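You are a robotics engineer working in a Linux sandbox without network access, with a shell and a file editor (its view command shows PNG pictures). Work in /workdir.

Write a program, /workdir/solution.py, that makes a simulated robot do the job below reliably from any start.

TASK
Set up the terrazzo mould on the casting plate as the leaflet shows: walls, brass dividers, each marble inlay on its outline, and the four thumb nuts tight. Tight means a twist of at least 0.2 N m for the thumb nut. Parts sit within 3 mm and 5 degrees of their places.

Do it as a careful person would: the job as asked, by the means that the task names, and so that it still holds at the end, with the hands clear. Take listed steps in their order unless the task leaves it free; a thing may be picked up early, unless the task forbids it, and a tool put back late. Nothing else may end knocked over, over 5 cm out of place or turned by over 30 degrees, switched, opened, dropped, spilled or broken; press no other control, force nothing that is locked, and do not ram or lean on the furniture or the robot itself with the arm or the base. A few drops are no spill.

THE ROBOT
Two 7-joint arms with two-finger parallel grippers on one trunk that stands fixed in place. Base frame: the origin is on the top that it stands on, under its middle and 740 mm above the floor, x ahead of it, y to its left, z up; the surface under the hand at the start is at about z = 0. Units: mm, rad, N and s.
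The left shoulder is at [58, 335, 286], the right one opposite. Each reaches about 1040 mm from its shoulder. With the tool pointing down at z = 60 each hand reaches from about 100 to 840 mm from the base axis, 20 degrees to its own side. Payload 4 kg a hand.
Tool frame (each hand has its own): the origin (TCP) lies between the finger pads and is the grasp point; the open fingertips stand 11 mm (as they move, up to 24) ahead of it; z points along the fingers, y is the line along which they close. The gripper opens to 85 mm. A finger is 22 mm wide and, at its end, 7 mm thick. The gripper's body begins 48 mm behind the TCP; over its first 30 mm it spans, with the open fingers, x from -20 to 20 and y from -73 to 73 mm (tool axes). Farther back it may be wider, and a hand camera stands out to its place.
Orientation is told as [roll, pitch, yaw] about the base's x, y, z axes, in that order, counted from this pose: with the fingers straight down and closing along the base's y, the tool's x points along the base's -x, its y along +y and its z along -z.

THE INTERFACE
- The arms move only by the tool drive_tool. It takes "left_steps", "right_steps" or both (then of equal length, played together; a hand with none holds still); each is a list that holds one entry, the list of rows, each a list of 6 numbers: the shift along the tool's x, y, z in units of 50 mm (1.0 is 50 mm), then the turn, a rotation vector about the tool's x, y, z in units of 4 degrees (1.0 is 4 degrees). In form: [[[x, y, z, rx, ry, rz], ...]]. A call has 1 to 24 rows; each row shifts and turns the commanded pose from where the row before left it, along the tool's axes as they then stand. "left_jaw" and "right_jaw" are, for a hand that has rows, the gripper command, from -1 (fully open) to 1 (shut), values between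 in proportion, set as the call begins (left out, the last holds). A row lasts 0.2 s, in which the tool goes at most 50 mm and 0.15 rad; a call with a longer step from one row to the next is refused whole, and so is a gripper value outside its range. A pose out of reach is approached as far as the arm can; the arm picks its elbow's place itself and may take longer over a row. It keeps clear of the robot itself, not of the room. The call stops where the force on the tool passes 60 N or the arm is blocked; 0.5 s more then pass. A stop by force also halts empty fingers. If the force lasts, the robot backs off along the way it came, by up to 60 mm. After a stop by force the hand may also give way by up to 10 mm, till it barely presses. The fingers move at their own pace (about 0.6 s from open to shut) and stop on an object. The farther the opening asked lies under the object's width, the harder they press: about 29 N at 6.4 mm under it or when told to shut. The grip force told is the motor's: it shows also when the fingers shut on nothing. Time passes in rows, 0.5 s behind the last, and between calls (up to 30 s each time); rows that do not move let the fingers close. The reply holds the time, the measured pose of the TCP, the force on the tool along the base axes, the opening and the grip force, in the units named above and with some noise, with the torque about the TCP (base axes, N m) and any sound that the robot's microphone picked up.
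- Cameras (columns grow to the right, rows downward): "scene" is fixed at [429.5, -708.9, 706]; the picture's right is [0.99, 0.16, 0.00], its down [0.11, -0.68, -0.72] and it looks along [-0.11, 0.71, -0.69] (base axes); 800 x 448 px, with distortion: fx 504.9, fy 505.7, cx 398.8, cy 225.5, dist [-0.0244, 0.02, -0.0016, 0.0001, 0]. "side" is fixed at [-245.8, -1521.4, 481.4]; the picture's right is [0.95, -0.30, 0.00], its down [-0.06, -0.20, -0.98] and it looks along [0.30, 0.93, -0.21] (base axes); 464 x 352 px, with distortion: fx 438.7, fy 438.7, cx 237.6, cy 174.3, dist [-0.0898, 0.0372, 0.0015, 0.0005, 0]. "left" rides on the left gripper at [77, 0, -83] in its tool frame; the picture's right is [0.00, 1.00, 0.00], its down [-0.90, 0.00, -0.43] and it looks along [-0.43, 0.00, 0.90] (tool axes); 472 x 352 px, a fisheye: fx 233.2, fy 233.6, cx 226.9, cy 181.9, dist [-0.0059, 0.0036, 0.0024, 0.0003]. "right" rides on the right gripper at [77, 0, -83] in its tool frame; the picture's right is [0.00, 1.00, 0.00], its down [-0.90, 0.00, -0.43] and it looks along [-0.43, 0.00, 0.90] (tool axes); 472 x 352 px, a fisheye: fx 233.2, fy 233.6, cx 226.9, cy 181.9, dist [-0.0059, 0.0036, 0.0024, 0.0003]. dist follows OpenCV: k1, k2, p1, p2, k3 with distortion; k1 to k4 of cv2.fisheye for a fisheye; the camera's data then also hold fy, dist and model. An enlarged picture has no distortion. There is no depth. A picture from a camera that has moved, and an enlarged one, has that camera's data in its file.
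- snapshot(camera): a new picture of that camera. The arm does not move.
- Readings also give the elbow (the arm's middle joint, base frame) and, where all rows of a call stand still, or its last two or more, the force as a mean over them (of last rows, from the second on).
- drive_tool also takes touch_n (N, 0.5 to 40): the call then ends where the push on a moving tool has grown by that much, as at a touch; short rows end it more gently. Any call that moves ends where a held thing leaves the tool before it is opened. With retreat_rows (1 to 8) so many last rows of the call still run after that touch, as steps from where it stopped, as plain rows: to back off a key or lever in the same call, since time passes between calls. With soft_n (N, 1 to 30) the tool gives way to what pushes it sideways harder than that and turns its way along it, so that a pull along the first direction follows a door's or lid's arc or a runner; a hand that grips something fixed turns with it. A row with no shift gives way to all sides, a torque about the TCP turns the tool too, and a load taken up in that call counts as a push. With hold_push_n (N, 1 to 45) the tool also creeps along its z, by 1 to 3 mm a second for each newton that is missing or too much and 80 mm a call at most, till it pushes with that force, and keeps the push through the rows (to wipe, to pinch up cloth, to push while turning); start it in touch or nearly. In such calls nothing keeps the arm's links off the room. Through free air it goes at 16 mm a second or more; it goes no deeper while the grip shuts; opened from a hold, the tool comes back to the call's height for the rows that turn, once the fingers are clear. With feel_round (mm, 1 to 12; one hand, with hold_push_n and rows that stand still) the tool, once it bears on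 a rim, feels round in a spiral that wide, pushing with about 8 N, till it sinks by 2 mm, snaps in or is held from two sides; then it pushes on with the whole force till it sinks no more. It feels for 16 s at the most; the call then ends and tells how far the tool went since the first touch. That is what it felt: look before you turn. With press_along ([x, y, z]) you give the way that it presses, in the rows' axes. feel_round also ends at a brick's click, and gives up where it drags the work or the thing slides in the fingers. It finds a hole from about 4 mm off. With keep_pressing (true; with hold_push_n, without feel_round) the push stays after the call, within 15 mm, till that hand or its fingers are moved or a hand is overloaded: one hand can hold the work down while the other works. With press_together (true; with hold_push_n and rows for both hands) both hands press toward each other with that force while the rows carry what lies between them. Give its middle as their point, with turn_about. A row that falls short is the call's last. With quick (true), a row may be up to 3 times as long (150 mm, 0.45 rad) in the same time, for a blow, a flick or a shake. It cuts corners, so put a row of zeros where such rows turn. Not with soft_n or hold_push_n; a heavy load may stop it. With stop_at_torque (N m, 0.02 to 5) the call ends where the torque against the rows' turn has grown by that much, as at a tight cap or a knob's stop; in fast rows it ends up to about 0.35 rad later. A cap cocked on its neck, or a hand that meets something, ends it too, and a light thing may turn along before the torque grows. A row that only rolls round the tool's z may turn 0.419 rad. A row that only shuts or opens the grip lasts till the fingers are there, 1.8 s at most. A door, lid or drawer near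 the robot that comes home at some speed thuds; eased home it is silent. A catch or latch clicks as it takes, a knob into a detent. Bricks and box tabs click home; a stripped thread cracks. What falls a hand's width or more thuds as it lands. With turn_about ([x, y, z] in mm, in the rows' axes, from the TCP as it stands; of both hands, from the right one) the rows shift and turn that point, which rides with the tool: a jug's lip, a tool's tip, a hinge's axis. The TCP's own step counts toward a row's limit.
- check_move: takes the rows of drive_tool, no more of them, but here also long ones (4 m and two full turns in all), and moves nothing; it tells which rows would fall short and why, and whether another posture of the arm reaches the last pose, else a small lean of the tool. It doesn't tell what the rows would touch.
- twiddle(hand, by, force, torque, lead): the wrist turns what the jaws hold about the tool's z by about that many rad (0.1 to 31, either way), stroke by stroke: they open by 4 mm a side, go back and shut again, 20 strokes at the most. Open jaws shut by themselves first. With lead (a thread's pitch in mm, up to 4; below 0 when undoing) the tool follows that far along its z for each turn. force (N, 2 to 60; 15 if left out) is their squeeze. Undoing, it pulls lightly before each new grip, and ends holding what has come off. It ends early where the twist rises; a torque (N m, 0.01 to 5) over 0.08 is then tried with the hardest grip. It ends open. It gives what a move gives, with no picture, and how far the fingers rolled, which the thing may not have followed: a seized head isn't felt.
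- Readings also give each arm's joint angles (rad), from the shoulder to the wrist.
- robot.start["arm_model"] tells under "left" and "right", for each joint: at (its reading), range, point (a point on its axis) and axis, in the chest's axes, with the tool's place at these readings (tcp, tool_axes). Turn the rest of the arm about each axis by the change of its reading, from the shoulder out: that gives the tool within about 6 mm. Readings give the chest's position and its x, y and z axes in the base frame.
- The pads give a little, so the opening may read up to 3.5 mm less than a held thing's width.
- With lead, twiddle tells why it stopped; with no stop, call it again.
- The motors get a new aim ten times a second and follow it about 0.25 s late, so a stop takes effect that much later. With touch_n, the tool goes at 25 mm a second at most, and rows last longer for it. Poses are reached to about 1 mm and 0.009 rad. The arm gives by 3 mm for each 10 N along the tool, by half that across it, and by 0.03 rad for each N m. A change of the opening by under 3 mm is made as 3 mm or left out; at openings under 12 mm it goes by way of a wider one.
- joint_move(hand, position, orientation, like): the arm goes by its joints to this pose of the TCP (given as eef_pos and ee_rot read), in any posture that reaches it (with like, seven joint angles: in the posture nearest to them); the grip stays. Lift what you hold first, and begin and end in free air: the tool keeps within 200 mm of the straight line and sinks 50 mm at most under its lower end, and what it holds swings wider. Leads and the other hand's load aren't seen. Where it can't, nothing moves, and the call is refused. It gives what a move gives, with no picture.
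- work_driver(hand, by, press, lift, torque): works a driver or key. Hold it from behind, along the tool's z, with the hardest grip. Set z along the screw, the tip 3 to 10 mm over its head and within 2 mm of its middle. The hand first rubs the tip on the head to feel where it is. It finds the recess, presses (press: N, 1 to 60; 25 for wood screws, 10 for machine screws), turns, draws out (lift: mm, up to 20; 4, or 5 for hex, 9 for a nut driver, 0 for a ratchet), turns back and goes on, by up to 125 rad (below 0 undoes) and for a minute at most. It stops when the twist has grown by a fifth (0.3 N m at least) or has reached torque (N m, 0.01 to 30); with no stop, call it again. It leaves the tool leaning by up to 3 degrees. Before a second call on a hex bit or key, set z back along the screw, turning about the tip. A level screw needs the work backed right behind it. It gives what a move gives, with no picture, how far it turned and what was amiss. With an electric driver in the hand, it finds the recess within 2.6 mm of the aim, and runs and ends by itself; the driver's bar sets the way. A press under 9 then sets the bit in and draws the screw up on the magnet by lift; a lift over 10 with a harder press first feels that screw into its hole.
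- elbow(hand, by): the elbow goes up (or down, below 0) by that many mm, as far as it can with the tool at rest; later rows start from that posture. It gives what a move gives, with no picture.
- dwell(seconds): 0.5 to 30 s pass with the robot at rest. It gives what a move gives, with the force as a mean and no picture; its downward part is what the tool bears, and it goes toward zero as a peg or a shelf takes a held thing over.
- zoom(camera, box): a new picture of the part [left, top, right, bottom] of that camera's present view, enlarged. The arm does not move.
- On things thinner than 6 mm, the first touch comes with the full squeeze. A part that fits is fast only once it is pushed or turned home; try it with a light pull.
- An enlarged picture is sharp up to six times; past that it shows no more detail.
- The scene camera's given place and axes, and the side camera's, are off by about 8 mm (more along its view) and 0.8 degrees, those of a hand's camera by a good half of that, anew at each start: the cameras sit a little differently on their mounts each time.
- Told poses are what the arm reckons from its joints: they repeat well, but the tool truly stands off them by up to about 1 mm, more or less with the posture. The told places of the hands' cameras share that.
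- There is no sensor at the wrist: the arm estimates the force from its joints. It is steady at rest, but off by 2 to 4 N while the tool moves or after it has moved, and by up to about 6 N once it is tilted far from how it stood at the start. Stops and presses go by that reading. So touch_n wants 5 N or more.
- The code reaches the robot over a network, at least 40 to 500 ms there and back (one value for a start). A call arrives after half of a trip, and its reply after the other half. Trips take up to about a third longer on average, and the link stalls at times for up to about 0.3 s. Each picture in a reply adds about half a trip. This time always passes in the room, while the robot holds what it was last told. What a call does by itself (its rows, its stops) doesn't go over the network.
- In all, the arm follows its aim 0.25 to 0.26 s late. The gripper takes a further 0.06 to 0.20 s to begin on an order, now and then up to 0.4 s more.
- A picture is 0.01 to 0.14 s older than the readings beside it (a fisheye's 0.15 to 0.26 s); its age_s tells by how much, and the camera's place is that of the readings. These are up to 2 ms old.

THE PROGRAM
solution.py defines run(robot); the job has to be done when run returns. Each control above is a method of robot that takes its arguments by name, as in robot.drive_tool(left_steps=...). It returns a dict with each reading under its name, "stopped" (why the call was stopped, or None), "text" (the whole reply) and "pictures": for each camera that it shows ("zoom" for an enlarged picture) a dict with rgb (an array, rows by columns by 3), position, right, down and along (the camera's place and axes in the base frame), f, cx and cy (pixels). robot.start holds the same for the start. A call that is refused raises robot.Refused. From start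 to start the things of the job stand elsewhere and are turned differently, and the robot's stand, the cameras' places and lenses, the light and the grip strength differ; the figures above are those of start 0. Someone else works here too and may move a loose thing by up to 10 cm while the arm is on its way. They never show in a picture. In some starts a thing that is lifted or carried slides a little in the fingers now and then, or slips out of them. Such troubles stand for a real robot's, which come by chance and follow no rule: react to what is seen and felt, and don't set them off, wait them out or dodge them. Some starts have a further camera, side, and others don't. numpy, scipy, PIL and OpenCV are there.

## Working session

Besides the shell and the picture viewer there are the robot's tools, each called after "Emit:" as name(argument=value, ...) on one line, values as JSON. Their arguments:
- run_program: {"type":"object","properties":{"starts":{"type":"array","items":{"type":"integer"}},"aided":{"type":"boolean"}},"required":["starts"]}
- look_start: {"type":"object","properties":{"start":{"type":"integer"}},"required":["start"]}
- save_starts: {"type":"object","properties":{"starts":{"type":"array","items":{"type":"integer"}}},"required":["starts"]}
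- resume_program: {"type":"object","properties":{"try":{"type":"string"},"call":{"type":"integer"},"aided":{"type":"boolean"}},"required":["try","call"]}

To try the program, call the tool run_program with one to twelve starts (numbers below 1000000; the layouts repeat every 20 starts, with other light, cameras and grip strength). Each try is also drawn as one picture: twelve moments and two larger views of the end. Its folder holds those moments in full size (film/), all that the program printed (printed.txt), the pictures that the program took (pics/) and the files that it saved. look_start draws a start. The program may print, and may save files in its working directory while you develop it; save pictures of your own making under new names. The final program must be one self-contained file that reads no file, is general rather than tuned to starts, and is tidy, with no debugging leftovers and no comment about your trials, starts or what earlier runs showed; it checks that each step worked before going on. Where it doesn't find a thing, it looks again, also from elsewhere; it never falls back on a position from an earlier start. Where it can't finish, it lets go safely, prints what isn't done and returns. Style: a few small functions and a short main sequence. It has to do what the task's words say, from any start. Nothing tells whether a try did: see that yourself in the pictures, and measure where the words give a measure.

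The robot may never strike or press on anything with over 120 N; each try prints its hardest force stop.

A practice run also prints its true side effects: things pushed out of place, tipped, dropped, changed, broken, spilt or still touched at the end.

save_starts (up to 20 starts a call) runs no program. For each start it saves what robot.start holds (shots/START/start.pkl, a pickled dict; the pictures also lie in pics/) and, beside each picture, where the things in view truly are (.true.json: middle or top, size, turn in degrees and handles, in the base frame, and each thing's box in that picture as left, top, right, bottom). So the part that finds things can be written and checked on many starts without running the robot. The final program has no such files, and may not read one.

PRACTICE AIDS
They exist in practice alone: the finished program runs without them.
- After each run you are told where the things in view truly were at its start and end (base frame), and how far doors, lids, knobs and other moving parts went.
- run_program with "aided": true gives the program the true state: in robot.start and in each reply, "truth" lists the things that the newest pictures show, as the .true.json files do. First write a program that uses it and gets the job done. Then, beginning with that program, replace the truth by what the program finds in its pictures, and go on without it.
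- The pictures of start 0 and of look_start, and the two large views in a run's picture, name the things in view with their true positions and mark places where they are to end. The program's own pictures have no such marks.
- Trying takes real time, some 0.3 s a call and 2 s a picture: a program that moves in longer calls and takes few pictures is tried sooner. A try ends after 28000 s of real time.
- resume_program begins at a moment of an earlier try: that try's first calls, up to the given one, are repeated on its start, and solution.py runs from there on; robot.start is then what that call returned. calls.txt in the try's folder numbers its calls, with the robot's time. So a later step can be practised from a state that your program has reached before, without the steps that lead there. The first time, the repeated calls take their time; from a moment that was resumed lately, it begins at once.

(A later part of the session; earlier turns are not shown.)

```bash
cd /workdir && cat src/3_*.py src/4_*.py
```

```text
# ---------------------------------------------------------------- pictures and fitting

@dataclass
class Camera:
    """What is known of a hand's camera: its pose in the tool frame, and its colour cast."""
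    mount: np.ndarray
    balance: np.ndarray = field(default_factory=lambda: np.ones(3))


def told_pose(picture):
    pose = np.eye(4)
    pose[:3] = np.c_[picture["right"], picture["down"], picture["along"], picture["position"]]
    return pose


class View:
    """An enlarged picture, with the solids of the hand that stand in its way."""

    def __init__(self, picture, camera, tool, gap):
        self.camera, self.tool, self.hand = camera, tool, [solid.moved(tool) for solid in hand_solids(gap)]
        self.focal, self.centre = picture["f"], np.array([picture["cx"], picture["cy"]])
        rgb = picture["rgb"].astype(np.float32)
        self.rgb = cv2.GaussianBlur(rgb * (170 / np.percentile(rgb.mean(2), 70)), (0, 0), 0.9)
        self.size = np.array(rgb.shape[1::-1])
        self.maps = None

    @property
    def pose(self):
        return self.tool @ self.camera.mount

    def pixels(self, points):
        local = apply(inverse(self.pose), points)
        return local[..., :2] / np.maximum(local[..., 2:], 1.0) * self.focal + self.centre

    def sees(self, points, solids=()):
        pixels = self.pixels(points)
        seen = ((pixels > 3) & (pixels < self.size - 4)).all(-1)
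        for solid in [*self.hand, *solids]:
            seen[seen] = ~solid.hides(points[seen], self.pose[:3, 3])
        return seen

    def sample(self, pixels, image=None):
        pixels = pixels.astype(np.float32)
        return cv2.remap(self.rgb if image is None else image, pixels[..., 0], pixels[..., 1], cv2.INTER_CUBIC,
                         borderMode=cv2.BORDER_REPLICATE)

    def edge_maps(self):
        """How much each pixel looks like a step, in eight directions, and like a dark line."""
        if self.maps is None:
            gy, gx = np.gradient(self.rgb, axis=(0, 1))
            steps = np.array([norm(gx * np.cos(a) + gy * np.sin(a)) for a in np.arange(8) * PI / 8], np.float32)
            steps = np.maximum(steps - 0.7 * np.roll(steps, 4, 0), 0)
            line = cv2.morphologyEx(self.rgb.mean(2), cv2.MORPH_BLACKHAT, np.ones((9, 9), np.uint8))
            self.maps = np.array([cv2.GaussianBlur(m / (m + 12), (0, 0), 1.0) for m in [*steps, line]])
        return self.maps


class Trace:
    """A model's edges as they should lie in one view, and how they move with the model."""

    def __init__(self, view, edges, pose, solids):
        eye = apply(inverse(pose), view.pose[:3, 3])
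        ray = unit(eye - edges[:, :3])
        first, second = (ray * edges[:, 6:9]).sum(1), (ray * edges[:, 9:12]).sum(1)
        facing = np.where(edges[:, 12] == 2, first * second < 0, np.maximum(first, second) > 0.12)
        edges = edges[facing & (norm(np.cross(ray, edges[:, 3:6])) > 0.2)]
        edges = edges[view.sees(apply(pose, edges[:, :3]), solids)]
        self.view, self.points, self.line = view, edges[:, :3], edges[:, 12] == 1
        self.pixels = self.project(pose)
        self.normal = unit(view.pixels(apply(pose, self.points + edges[:, 3:6] * 0.1)) - self.pixels)[:, ::-1] * [1, -1]
        self.flow = np.stack([(self.project(pose @ motion(d * 1e-4)) - self.pixels) * 1e4 for d in np.eye(6)], -1)

    def project(self, pose):
        return self.view.pixels(apply(pose, self.points))

    def rate(self, twists, stride):
        """The edge strength under the model for each of many trial motions."""
        maps, pick = self.view.edge_maps(), slice(None, None, stride)
        direction = np.round(np.arctan2(self.normal[pick, 1], self.normal[pick, 0]) * 8 / PI).astype(int) % 8
        layer = np.where(self.line[pick], 8, direction)[:, None]
        u, v = [np.clip(self.pixels[pick, k, None] + self.flow[pick, k] @ twists.T + 0.5, 0, self.view.size[k] - 1).astype(np.int32)
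                for k in (0, 1)]
        return maps[layer, v, u].sum(0)

    def peaks(self):
        """Across each sample: where the picture has edges (in pixels) and how clear they are."""
        offsets = np.arange(-6, 6.1, 0.5)
        across = self.pixels[:, None] + offsets[:, None] * self.normal[:, None]
        along = self.normal[:, None, ::-1] * [1, -1]
        colours = np.mean([self.view.sample(across + k * along) for k in (-1, 0, 1)], 0)
        grey = colours.mean(2)
        step = norm(colours[:, 2:] - colours[:, :-2])[:, 2:-2]
        dark = grey[:, 6:] + grey[:, :-6] - 2 * grey[:, 3:-3]
        response = np.where(self.line[:, None], dark, step)
        a, b, c = response[:, :-2], response[:, 1:-1], response[:, 2:]
        is_peak = (b > a) & (b >= c) & (b > 0)
        where = offsets[4:-4] + 0.25 * (a - c) / np.where(is_peak, a - 2 * b + c, np.inf)
        return where, np.where(is_peak, b ** 2 / (b ** 2 + 7.0 ** 2), 0)


def traces_of(views, kind, pose, solids):
    solids = [*solids, *(solid.moved(pose) for solid in kind.core)]
    traces = [Trace(view, kind.edges, pose, solids) for view in views]
    return [trace for trace in traces if len(trace.points) >= 6]


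def search(traces, slack):
    """The best of a grid of motions, each within its slack."""
    speed = np.percentile(norm(np.vstack([t.flow for t in traces]).transpose(0, 2, 1)), 80, axis=0) + 1e-6
    pitch = 2.0
    while np.prod(2 * (slack * speed // pitch) + 1) > 25000:
        pitch *= 1.1
    twists = grid(*[np.arange(-n, n + 1) * pitch / s for n, s in zip(slack * speed // pitch, speed)])
    stride = sum(len(t.points) for t in traces) // 250 + 1
    rating = sum(trace.rate(twists, stride) for trace in traces)
    return twists[np.argmax(rating * (1 - 0.02 * ((twists / (slack + 1e-9)) ** 2).sum(1)))]


def refine(traces, slack, strayed, widths):
    """The motion that draws the model onto the nearest edges, and each sample's support."""
    slope = np.vstack([(t.flow * t.normal[..., None]).sum(1) for t in traces])
    where, clear = [np.vstack(part) for part in zip(*[t.peaks() for t in traces])]
    blur = np.maximum(1, 0.33 * norm(slope[:, :3]))[:, None]     # bevels widen an edge that is seen from close by
    prior, twist = 12 / (slack + 1e-7) ** 2, np.zeros(6)
    for width in widths:
        match = clear * np.exp(-0.5 * ((where - (slope @ twist)[:, None]) / (width * blur)) ** 2)
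        share = match / (match.sum(1, keepdims=True) + 0.3)
        twist = np.linalg.solve(slope.T @ (slope * share.sum(1)[:, None]) + np.diag(prior * 0.1),
                                slope.T @ (share * where).sum(1) - prior * 0.1 * strayed)
    return twist, (clear * (np.abs(where - (slope @ twist)[:, None]) < 1.2 * blur)).max(1)


def fit(views, kind, guess, slack, solids=()):
    """The thing of this kind near the guess; slack bounds its shift and turn in its own axes.

    Its score is the share of its visible edges that the pictures bear out.
    """
    slack = np.array(slack, float) * [1, 1, 1, 1, 1, kind.symmetry > 0]
    traces = traces_of(views, kind, guess, solids)
    if not traces:
        return Thing(kind, guess, 0.0)
    pose, support = guess @ motion(search(traces, slack)), [0.0]
    for widths in ((2, 1.7, 1.4, 1.2), (1.2, 1, 0.8, 0.8)):
        traces = traces_of(views, kind, pose, solids)
        if traces:
            twist, support = refine(traces, slack, between(guess, pose), widths)
            pose = pose @ motion(twist)
    return Thing(kind, pose, np.sum(support) / (len(support) + 4))


# ---------------------------------------------------------------- finding things on the bench

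HUES = {"green": (138, 25, 0.05), "blue": (-117, 25, 0.04), "red": (16, 13, 0.13), "orange": (46, 9, 0.42), "brass": (75, 12, 0.38)}
SURE = 0.5                       # the score from which a fit is believed
CELL = 1.5                       # mm to a pixel of a plan view
BENCH = grid(np.arange(-120, 800, CELL), np.arange(-700, 700, CELL)).reshape(-1, int(1400 / CELL) + 1, 2)


def plan_view(views, picture_of, z, solids=(), backdrop=()):
    """The mean of the views' pictures, laid on the level plane at height z.

    It leaves out what the solids hide and what is seen against the backdrop's solids.
    """
    points = np.dstack([BENCH, np.full(BENCH.shape[:2], z)])
    total, count = np.zeros((2, *BENCH.shape[:2]), np.float32)
    for view in views:
        few, eye = points[1::3, 1::3], view.pose[:3, 3]
        seen = view.sees(few, solids) & view.sees(eye + (few - eye) * eye[2] / (eye[2] - z), backdrop)
        seen = cv2.resize(seen.astype(np.float32), BENCH.shape[1::-1]) > 0.5
        total += seen * view.sample(view.pixels(points), picture_of(view))
        count += seen
    return total / (count + 0.05)


def stencil(shapes, yaw, draw):
    """The shapes, turned by yaw and drawn on the plan view's grid, with a sum of one."""
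    reach = int(max(norm(shape).max() for shape in shapes) / CELL) + 8
    canvas = np.zeros((2 * reach + 1, 2 * reach + 1), np.uint8)
    turned = [(shape @ frame(yaw=yaw)[:2, :2].T / CELL + reach)[:, ::-1] for shape in shapes]
    draw(canvas, [np.round(shape * 16).astype(np.int32) for shape in turned])
    return canvas.astype(np.float32) / canvas.sum()


def filled(canvas, shapes):
    cv2.fillPoly(canvas, shapes, 255, cv2.LINE_AA, 4)


def outlined(canvas, shapes):
    cv2.polylines(canvas, shapes, True, 255, 1, cv2.LINE_AA, 4)


def best_matches(plan, shapes, yaws, draw, apart):
    """The poses at which the shapes stand out most from their surroundings in the plan view."""
    best, best_yaw = np.zeros((2, *plan.shape), np.float32)
    for yaw in yaws:
        inside = stencil(shapes, yaw, draw)
        around = (cv2.dilate(inside, np.ones((11, 11))) > 0) & (cv2.dilate(inside, np.ones((3, 3))) == 0)
        match = cv2.filter2D(plan, -1, inside - 0.8 * around.astype(np.float32) / around.sum(), borderType=cv2.BORDER_CONSTANT)
        best_yaw[match > best] = yaw
        best = np.maximum(best, match)
    peaks = np.argwhere((best == ndimage.maximum_filter(best, int(apart / CELL))) & (best > 0.25 * best.max()))
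    peaks = sorted(map(tuple, peaks), key=lambda at: -best[at])
    return [frame(*BENCH[at], 0, best_yaw[at]) for at in peaks[:40]]


def find_plate(views):
    plan = plan_view(views, lambda view: view.edge_maps()[8], PLATE_TOP)
    guesses = best_matches(cv2.GaussianBlur(plan, (0, 0), 1.5), PLATE_MARKS, np.radians(np.arange(-180, 0, 3)), outlined, 40)[:3]
    fits = [fit([view], PLATE, guess @ frame(z=PLATE_TOP), [12, 12, 12, 0, 0, 0.05]) for guess in guesses for view in views]
    plate = max(fits, key=lambda thing: thing.score)
    if plate.score < SURE:
        raise Trouble("the casting plate isn't seen")
    return frame(*plate.pose[:2, 3], PLATE_TOP, heading(plate.pose))


def calibrate(camera, views, guess):
    """Learns the camera's true mount and colour cast from views of the plate; gives the plate's pose."""
    points, sightings, greys = np.c_[grid([-100, -35, 35, 100], [-45, 0, 45]), np.zeros(12)], [], []
    for view in views:
        plate = fit([view], PLATE, guess, [20, 20, 22, 0.025, 0.025, 0.04])
        spots = apply(plate.pose, points)
        if plate.score > SURE and view.sees(spots).any():
            sightings.append((view, view.pixels(spots)))
            greys.append(np.median(view.sample(view.pixels(spots[view.sees(spots)])[None])[0], 0))
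    if len(sightings) < 4:
        raise Trouble("the plate's outlines aren't seen")

    def misfit(unknowns):
        camera.mount = told @ motion(unknowns[:6])
        spots = apply(guess @ frame(*unknowns[6:8], 0, unknowns[8]), points)
        return np.r_[np.concatenate([(view.pixels(spots) - seen).ravel() for view, seen in sightings]), unknowns[3:6] * 100]

    told = camera.mount
    unknowns = optimize.least_squares(misfit, np.zeros(9), loss="soft_l1", f_scale=2, x_scale="jac").x
    grey = np.median(unit(np.array(greys)), 0)
    camera.mount, camera.balance = told @ motion(unknowns[:6]), grey.mean() / grey
    return guess @ frame(*unknowns[6:8], 0, unknowns[8])


def likeness(rgb, colour):
    """How much white-balanced pixels look like the colour, from 0 to 1."""
    logs = np.log(np.maximum(rgb, 0) + 8)
    u, v, light = logs[..., 0] - logs[..., 1], logs[..., 1] - logs[..., 2], logs.mean(-1)
    strength = np.hypot(u, v)
    if colour in ("white", "black"):
        return ramp(strength, 0.19, 0.1) * (ramp(light, 5.05, 5.3) if colour == "white" else ramp(light, 5.35, 5.15))
    hue, spread, faint = HUES[colour]
    off = np.abs(wrap(np.degrees(np.arctan2(v, u)) - hue, 360))
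    glare = 0.8 * ramp(light, 5.28, 5.4) * (colour == "brass")
    return np.maximum(ramp(off, spread + 8, spread) * ramp(strength, faint, 1.4 * faint + 0.03), glare)


def ramp(values, zero, one):
    return np.clip((values - zero) / (one - zero), 0, 1).astype(np.float32)


def colour_share(views, thing, solids):
    """The share of the thing's top that shows its colour."""
    kind, shares = thing.kind, [0.0] * 6
    points = apply(thing.pose, kind.top)
    for view in views:
        seen = points[view.sees(points, solids)]
        if len(seen):
            shares += list(likeness(view.sample(view.pixels(seen)[None])[0] * view.camera.balance, kind.colour))
    return np.mean(shares)


def examine(views, kind, guess, slack, solids, colourless=0.0):
    """Fits the thing near the guess, either way round; a wrong colour scales its score down to `colourless`."""
    ways = HALF_TURNS if kind.symmetry == 1 else HALF_TURNS[:1]
    thing = max((fit(views, kind, guess @ way, slack, solids) for way in ways), key=lambda thing: thing.score)
    thing.score *= np.clip(colour_share(views, thing, solids) / 0.5, colourless, 1)
    return thing


def room_round(thing, solids):
    return clearance(apply(thing.pose, np.vstack([thing.kind.top, (0, 0, 2)])), solids)


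def can_stand(thing, solids):
    """Whether something bears the thing there, and nothing else takes up its room."""
    borne = thing.pose[2, 3] < 1 or clearance(apply(thing.pose, thing.kind.top * [1, 1, 0]), solids) < 1
    return borne and room_round(thing, solids) > -2.5 and clearance(apply(thing.pose, [0, 0, 5]), solids) > -4


def find(views, kind, floor, solids):
    """The things of the kind that may stand at this height, clear of the solids."""
    yaws = np.arange(0, PI / max(1, kind.symmetry // 2), min(3 / kind.half[0], 0.2)) if kind.symmetry else [0]
    slack = [4 + kind.half[0] / 10, 6, 0, 0, 0, 7 / kind.half[0]]
    plan = plan_view(views, lambda view: likeness(view.rgb * view.camera.balance, kind.colour), floor + kind.height - 2,
                     solids, solids if kind.part in INLAYS and not floor else ())
    guesses = [raised(guess, floor) for guess in best_matches(plan, [kind.outline], yaws, filled, 36)]
    guesses = [guess for guess in guesses if can_stand(Thing(kind, guess), solids)][:kind.count + (3 if kind.righted else 7)]
    spins = np.arange(4) * PI / 4 if kind.righted and kind.small and kind.symmetry else [0]
    return [examine(views, kind, guess @ frame(yaw=spin), slack, solids) for guess in guesses for spin in spins]


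def find_furniture(views, plate, solids):
    """The leaflet and the room's wall, which stand behind the plate, the rack and the jar."""
    guesses = [plate @ frame(x, y, -PLATE_TOP) for x in (-150, -50, 50, 150) for y in (130, 160, 190, 220)]
    leaflet = max((fit(views, LEAFLET, guess, [55, 17, 0, 0, 0, 0.1]) for guess in guesses), key=lambda thing: thing.score)
    things = [leaflet, fit(views, BACK, plate @ frame(0, 380, -PLATE_TOP), [0, 40, 0, 0, 0, 0.01], leaflet.solids)]
    for kind in (RACK, JAR):
        found = find(views, kind, 0, [*solids, *solids_of(things)])
        things += heapq.nlargest(1, [thing for thing in found if thing.score > 0.25], key=lambda thing: thing.score)
    return things
```

```bash
cd /workdir && cat src/5_*.py src/6_*.py
```

```text
# ---------------------------------------------------------------- the arms

WRIST = 310.0                    # from the TCP back to the wrist's centre
HIGH = 320.0                     # a height of the TCP that clears all on the bench
ROW = np.array([50.0] * 3 + [np.radians(4)] * 3)


@functools.cache
def hand_points(gap):
    return np.vstack([solid.skin(4 if solid.pose[2, 3] > -20 else 14) for solid in hand_solids(gap)])


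def rows_along(poses):
    return [[float(value) for value in between(a, b) / ROW] for a, b in zip(poses, poses[1:])]


class Arm:
    """One arm. Its long moves are planned in polar terms round its own foot."""

    def __init__(self, robot, name, readings):
        self.robot, self.name, self.readings = robot, name, readings
        self.load = None         # the thing that it holds, with its pose in the tool frame
        self.mate = None         # the other arm
        model = robot.start["arm_model"][name]
        self.shoulder = np.r_[model["point"][0][:2], 0] + robot.start["chest position"]
        self.roll_sense = np.sign(np.dot(model["axis"][6], model["tool_axes"][2]))
        self.side = np.sign(self.shoulder[1])
        self.column = post(50, 0, 340, *self.shoulder[:2])
        self.lens = robot.start["pictures"][name]
        self.camera = Camera(inverse(self.pose) @ told_pose(self.lens))
        self.rest = frame(110, self.side * 630, HIGH, self.side * PI / 2) @ DOWN

    def reading(self, what):
        return self.readings[f"{self.name}_{what}"]

    @property
    def pose(self):
        pose = frame(*self.reading("eef_pos"))
        pose[:3, :3] = Rotation.from_euler("xyz", self.reading("ee_rot")).as_matrix() * [-1, 1, -1]
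        return pose

    @property
    def gap(self):
        return float(np.clip(self.reading("finger_gap"), 0, 85))

    @property
    def held(self):
        return Thing(self.load.kind, self.pose @ self.load.pose)

    @property
    def solids(self):
        return [solid.moved(self.pose) for solid in hand_solids(self.gap)] + (self.held.solids if self.load else [])

    def ask(self, control, **arguments):
        try:
            return getattr(self.robot, control)(**arguments)
        except self.robot.Refused as refusal:
            raise Trouble(f"{control} was refused: {refusal}") from refusal

    def call(self, control, **arguments):
        """Runs a control that moves the arm, and checks that the load is still there."""
        reply = self.ask(control, **arguments)
        self.readings.update(reply)
        if self.load and self.gap < self.load.kind.half[1]:
            lost, self.load = self.held, None
            raise Trouble(f"the {lost.kind.name} slipped out", lost)
        return reply

    def drive(self, poses, **options):
        """Goes through the poses; tells why it was stopped, if it was."""
        rows = rows_along([self.pose, *poses])
        for first in range(0, len(rows), 24):
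            stopped = self.call("drive_tool", **{self.name + "_steps": [rows[first:first + 24]]}, **options)["stopped"]
            if stopped:
                return stopped
        return None

    def line(self, goal, step=30.0, **options):
        start, twist = self.pose, between(self.pose, goal)
        count = int(max(norm(twist[:3]) / step, norm(twist[3:]) / 0.1)) + 1
        return self.drive([start @ motion(twist * share) for share in np.linspace(0, 1, count + 1)[1:]] + [goal], **options)

    def move(self, goal, step=30.0):
        """A straight move that has to get through."""
        self.expect(goal, self.line(goal, step))

    def expect(self, goal, stopped):
        if stopped or norm(between(self.pose, goal)[:3]) > 10:
            raise Trouble(stopped or "the arm fell short")

    def settle(self, goal):
        """Works off what is left of the error, down to the smallest step that the arm makes."""
        for _ in range(4):
            error = between(self.pose, goal)
            large = np.abs(error) > [0.5, 0.5, 0.8, 0.007, 0.007, 0.005]
            if not large.any():
                return
            self.move(self.pose @ motion(error * np.where(large, 0.8, 0.2)))

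    def holding(self, pose):
        """The tool's pose that brings the load to this pose."""
        return pose @ inverse(self.load.pose)

    def open_to(self, gap):
        self.drive([self.pose], **{self.name + "_jaw": float(np.clip(1 - gap / 42.5, -1, 1))})

    def polar(self, pose):
        """The wrist's radius and bearing, the TCP's height, and the tool's spin and lean against that bearing."""
        wrist = (apply(pose, [0, 0, -WRIST]) - self.shoulder)[:2]
        bearing = np.arctan2(wrist[1], wrist[0])
        local = frame(yaw=-bearing) @ pose
        lean = unit(np.array([local[1, 2], -local[0, 2], 0])) * np.arccos(np.clip(-local[2, 2], -1, 1))
        return np.r_[norm(wrist), bearing, pose[2, 3], heading(motion(np.r_[0, 0, 0, -lean]) @ local), lean[:2]]

    def unpolar(self, values):
        radius, bearing, height, spin = values[:4]
        pose = frame(yaw=bearing) @ motion(np.r_[0, 0, 0, values[4:], 0]) @ frame(yaw=spin) @ DOWN
        pose[:3, 3] = *(apply(frame(*self.shoulder, bearing), [radius, 0, 0]) + WRIST * pose[:3, 2])[:2], height
        return pose

    def stretch(self, pose):
        return norm(apply(pose, [0, 0, -WRIST]) - self.shoulder)

    def strain(self, pose):
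        """How awkward the pose is: 0 at ease, infinite out of reach."""
        stretch = self.stretch(pose)
        if not 262 < stretch < 715:
            return np.inf
        radius, bearing, _, spin = np.abs(self.polar(pose)[:4])
        if radius < 200 or bearing > 2.6 or spin > 2.75:
            return np.inf
        return max(0, 300 - stretch, stretch - 620) / 40 + max(0, spin - 2.3) * 4 + stretch / 2000

    def route(self, goal, solids, lowest=0.0):
        """The lowest way to the goal on which the hand and its load keep clear of the solids."""
        start, end = self.polar(self.pose), self.polar(goal)
        roll = self.roll_sense * self.reading("joint angles")[6]
        start[3] = wrap(start[3] + roll) - roll
        body, solids = hand_points(self.gap)[::2], [*solids, *self.mate.solids]
        if self.load:
            skin = apply(self.load.pose, self.load.kind.skin)
            body = np.vstack([body, skin, skin + np.outer(np.abs(skin[:, 0]), [0, 0, 0.07])])
        margin = min(12, *(clearance(apply(pose, body), solids) - 1.5 for pose in (self.pose, goal)))
        low = max(lowest, min(start[2], end[2]))
        for height in np.arange(low, max(low, HIGH) + 40, 25):
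            for radius in (None, 400, 265):
                keys = np.array([start, start, start, end, end, end])
                keys[1:5, 2] = np.maximum(keys[1:5, 2], height)
                keys[2:4, 0] = radius or keys[2:4, 0]
                poses = [pose for a, b in zip(keys, keys[1:]) for pose in self.sweep(a, b)]
                if all(250 < self.stretch(pose) < 728 for pose in poses):
                    if clearance(np.array([apply(pose, body) for pose in poses]), solids) > margin:
                        return poses[1::2] + [goal]
        return None

    def sweep(self, a, b):
        """Poses between two sets of polar values, two to a row, with a pause at the end."""
        change = np.abs(b - a)
        length = norm([change[0], change[1] * max(a[0], b[0]), change[2]]) + norm(change[4:]) * WRIST
        count = np.ceil(max(length / 38, (abs(b[1] + b[3] - a[1] - a[3]) + norm(change[4:])) / 0.13) - 1e-9)
        return [self.unpolar(a + (b - a) * min(1, k / (2 * count))) for k in range(1, 2 * int(count) + 3) if count]

    def reaches(self, poses):
        poses = poses[:-2][::len(poses) // 20 + 1] + poses[-2:]
        reply = self.ask("check_move", **{self.name + "_steps": [rows_along([self.pose, *poses])]})
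        return "fall short" not in reply["text"]

    def follow(self, route):
        if not route:
            raise Trouble("the arm has no clear way")
        self.expect(route[-1], self.drive(route))

    def travel(self, goal, solids, lowest=0.0):
        self.follow(self.route(goal, solids, lowest))

    def view(self, box):
        """An enlarged picture of a part of the hand camera's view."""
        box = np.clip(box, 0, self.lens["rgb"].shape[1::-1] * 2)
        picture = self.ask("zoom", camera=self.name, box=[int(side) for side in box])["pictures"]["zoom"]
        return View(picture, self.camera, self.pose, self.gap)

    def view_of(self, points):
        local = apply(inverse(self.pose @ self.camera.mount), points)
        angle = np.minimum(np.arctan2(norm(local[:, :2]), local[:, 2]), 0.8)
        pixels = unit(local[:, :2]) * angle[:, None] * self.lens["f"] + (self.lens["cx"], self.lens["cy"])
        pixels = np.clip(pixels, 20, np.array(self.lens["rgb"].shape[1::-1]) - 20)
        return self.view(np.r_[pixels.min(0) - 20, pixels.max(0) + 20])

    def wide_views(self):
        return [self.view(box) for box in ([50, 45, 240, 235], [214, 45, 404, 235])]


# ---------------------------------------------------------------- choosing how to take a thing

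RELAY = 8.0                      # the cost of setting a thing down on the way
OFFSETS = {SIDE_WALL: (0, 25, 45, 70), END_WALL: (0, 20, 45), LONG_DIVIDER: (0, 25, 45, 75), SHORT_DIVIDER: (0, 20, 40)}
DEPTHS = ((18, 0), (13, 0.3), (9.5, 1), (7, 2), (5.5, 3))    # how far the fingertips reach down a thing, and the cost


@dataclass(eq=False)
class Plan:
    cost: float
    arm: Arm
    thing: Thing
    pose: np.ndarray             # the thing's, turned so that the fingers close along its y
    grip: np.ndarray             # the tool's pose in that frame
    opening: float
    way: np.ndarray              # from the grasp to the place from which the hand looks and comes
    target: np.ndarray = None    # None: the thing has to be set down and taken anew

    @property
    def grasp(self):
        return self.pose @ self.grip

    @property
    def hover(self):
        return frame(*self.way) @ self.grasp


def width_of(kind):
    return 2 * kind.half[1]


def release_gap(kind):
    return max(13.0, width_of(kind) + 3.6)


def grip_on(kind, offset, depth, spin, pitch=0, roll=0):
    return (frame(offset, 0, kind.height - depth + 5) @ spin @ DOWN @ turn(0, np.radians(roll))
            @ turn(1, np.radians(pitch)) @ frame(z=5 - tip_reach(width_of(kind))))


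def both_ways(offsets):
    return sorted({sign * offset for offset in offsets for sign in (1, -1)})


def upright_grips(kind):
    rolls = (0, 12, -12, 24, -24) if kind in (SIDE_WALL, END_WALL, LONG_DIVIDER) else (0,)
    spins = HALF_TURNS if kind.symmetry == 1 else HALF_TURNS[:1]
    for offset, (depth, cost), spin, pitch, roll in itertools.product(
            both_ways(OFFSETS.get(kind, (0,))), DEPTHS, spins, range(-60, 61, 15), rolls):
        if depth <= kind.height - 6:
            lean = RELAY + abs(pitch) / 15 + abs(roll) / 2 if pitch or roll else 0
            yield cost + (offset / 30) ** 2 + (offset < 0) + lean, grip_on(kind, offset, depth, spin, pitch, roll)


def edge_grips(kind):
    """Grips on a long part that lies flat. They lean outward: only a finger's corner gets a hold on a divider."""
    for offset, spin, pitch in itertools.product(both_ways((4, 15, 30, 45)), HALF_TURNS, both_ways((12, 25))):
        grip = grip_on(kind, offset, min(13, kind.height), spin, pitch)
        if grip[0, 2] * offset < 0:
            lowest = apply(grip, hand_points(width_of(kind)))[:, 2].min()
            yield abs(offset) / 15 + abs(pitch) / 10, raised(grip, max(0, 1.2 - lowest))


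def waist_grips(kind):
    """Grips across the axis of a small fallen part; the cheap ones lean so that they can right it."""
    waist = apply(kind.rest, np.outer(np.linspace(8 if kind.part is NUT else 1, kind.part.height - 1, 12), [0, 0, 1]))
    for offset, (depth, _), spin, pitch in itertools.product(both_ways((0, 3, 6)), DEPTHS, HALF_TURNS, range(-60, 61, 15)):
        grip = grip_on(kind, offset, depth, spin, pitch)
        x, _, z = apply(inverse(grip), waist).T
        covered = np.mean((np.abs(x) < 9) & (z < tip_reach(width_of(kind)) - 1.5))
        if covered >= 0.5:
            slant = -apply(grip, [77, 0, -83])[2] / 60
            yield 2 + 4 * (1 - covered) + slant + RELAY * (not rights(kind, grip)), grip


def righted(thing):
    """The fallen thing in the frame that it has once it is righted."""
    kind = thing.kind
    return Thing(kind.righted, thing.pose @ kind.rest @ inverse(kind.righted.rest))


def rights(kind, grip):
    """Whether the hand stays off the bench as it stands the fallen thing up with this grip."""
    tool = inverse(righted(Thing(kind, frame())).pose) @ grip
    return tool[2, 2] < -0.45 and apply(tool, hand_points(width_of(kind)))[:, 2].min() > 2


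@functools.cache
def grips_of(kind):
    """The tool's possible poses in the thing's frame, each with its cost, the cheapest first."""
    grips = upright_grips if not kind.righted else waist_grips if kind.small else edge_grips
    return sorted(grips(kind), key=lambda grip: grip[0])


def crowding(room):
    return np.inf if room < 1.0 else 0.7 * max(0, 6 - room)


def best_target(arm, kind, grip, target, solids):
    """The cost and the best of the alike ways round in which the arm can set the thing at the target."""
    if kind.righted or grip[2, 2] > -0.999:
        return 0, None
    hand, options = apply(grip, hand_points(release_gap(kind))), [(np.inf, None)]
    for pose in (target @ spin for spin in kind.turns):
        strain = max(arm.strain(raised(pose @ grip, height)) for height in (0, 60))
        if strain < np.inf:
            options.append((strain + crowding(clearance(apply(pose, hand), solids)), pose))
    cost, pose = min(options, key=lambda option: option[0])
    return RELAY if pose is None else cost, pose


def approaches(arm, thing, grip, solids):
    """The ways in which the arm can come at the thing with this grip, each with its cost and opening."""
    kind, grasp = thing.kind, thing.pose @ grip
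    upright = grasp[2, 2] < -0.999
    for direction in [np.array([0, 0, 1.0])] + ([] if upright else [-grasp[:3, 2]]):
        way = direction * (50 + 0.6 * kind.half[0])
        strain = max(arm.strain(grasp), arm.strain(frame(*way) @ grasp))
        if strain == np.inf or not upright and clearance(apply(frame(*way / 5) @ thing.pose, kind.skin), solids) < 1:
            continue
        steps = np.outer((0, 0.2, 0.4, 0.7, 1), way)[:, None]
        for spare in (15, 8):
            opening = max(13, width_of(kind) + spare)
            hand = apply(grasp, hand_points(opening))
            if upright or clearance(hand + steps, thing.solids) > 1:
                cost = crowding(clearance(hand, solids))
                if cost < np.inf:
                    yield strain + max(cost, crowding(clearance(hand + steps[1:], solids))) + 0.1 * (15 - spare), opening, way


def plans_for(arms, thing, target, solids, ceiling=np.inf):
    """Plans to take the thing to the target or at least to pick it up, the cheapest first."""
    kind, waiting = thing.kind, []
    for grip_cost, grip in grips_of(kind):
        waiting.sort(key=lambda plan: plan.cost)
        while waiting and waiting[0].cost <= grip_cost + 1:
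            yield waiting.pop(0)
        if grip_cost >= ceiling:
            break
        for arm in arms:
            end_cost, end = best_target(arm, kind, grip, target, solids)
            for pose in (thing.pose @ spin for spin in kind.turns):
                trip = min(0.8, norm(between(arm.pose, raised(pose @ grip, 50)) / [400, 400, 400, 3, 3, 3]))
                waiting += [Plan(grip_cost + end_cost + trip + cost, arm, thing, pose, grip, opening, way, end)
                            for cost, opening, way in approaches(arm, Thing(kind, pose), grip, solids) if cost < np.inf]
    yield from sorted(waiting, key=lambda plan: plan.cost)


def free_spot(arm, target, solids):
    """A place on the bench for the arm's load; if there is one, a place from which it can go on to the target."""
    kind, grip = arm.load.kind, inverse(arm.load.pose)
    spots = [frame(x, y, 0, yaw) for x, y, yaw in grid(np.arange(160, 600, 40), np.arange(-440, 441, 40), np.arange(12) * PI / 6)]
    spots = [spot for spot in spots if max(arm.strain(raised(spot @ grip, height)) for height in (0, 80)) < 1.5]
    spots.sort(key=lambda spot: norm((spot - arm.pose)[:2, 3]) + norm((spot - target)[:2, 3]) + 20 * norm(between(arm.pose, spot @ grip)[3:]))
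    hand, others = apply(grip, hand_points(release_gap(kind) + 10)), [solid for solid in solids if solid is not TABLE]

    def leads_on(spot):
        plan = next(plans_for([arm, arm.mate], Thing(kind, spot), target, solids, RELAY), None)
        return plan and (plan.target is not None or kind.righted)

    for room, test in ((35, leads_on), (15, leads_on), (8, np.any)):
        for spot in spots:
            if clearance(apply(spot, kind.skin), others) > room and clearance(apply(spot, hand), others) > 10 and test(spot):
                return spot
    raise Trouble(f"no room to set down the {kind.name}")


def meetings(giver, load):
    """The two tools' poses for handing the load over, aslant above the bench, the easiest first."""
    taker, held_at, options = giver.mate, inverse(load.pose)[0, 3], []
    offset = -np.sign(held_at) * np.clip(62 - abs(held_at), 0, load.kind.half[0] - 21)
    for (x, y, yaw, roll), spin in itertools.product(grid((330, 400), (0, 70, -70), np.arange(24) * PI / 12, (-PI / 4, PI / 4)), HALF_TURNS):
        pose = frame(x, y, 190, yaw) @ turn(0, roll)
        give, take = pose @ inverse(load.pose), pose @ grip_on(load.kind, offset, 11, spin)
        if give[2, 2] < -0.4:
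            apart = giver.side * (take[1, 2] - give[1, 2])
            options.append((giver.strain(give) + taker.strain(take) + taker.strain(take @ frame(z=-70)) - 3 * apart, give, take))
    return [(give, take) for cost, give, take in sorted(options, key=lambda option: option[0]) if cost < np.inf]
```

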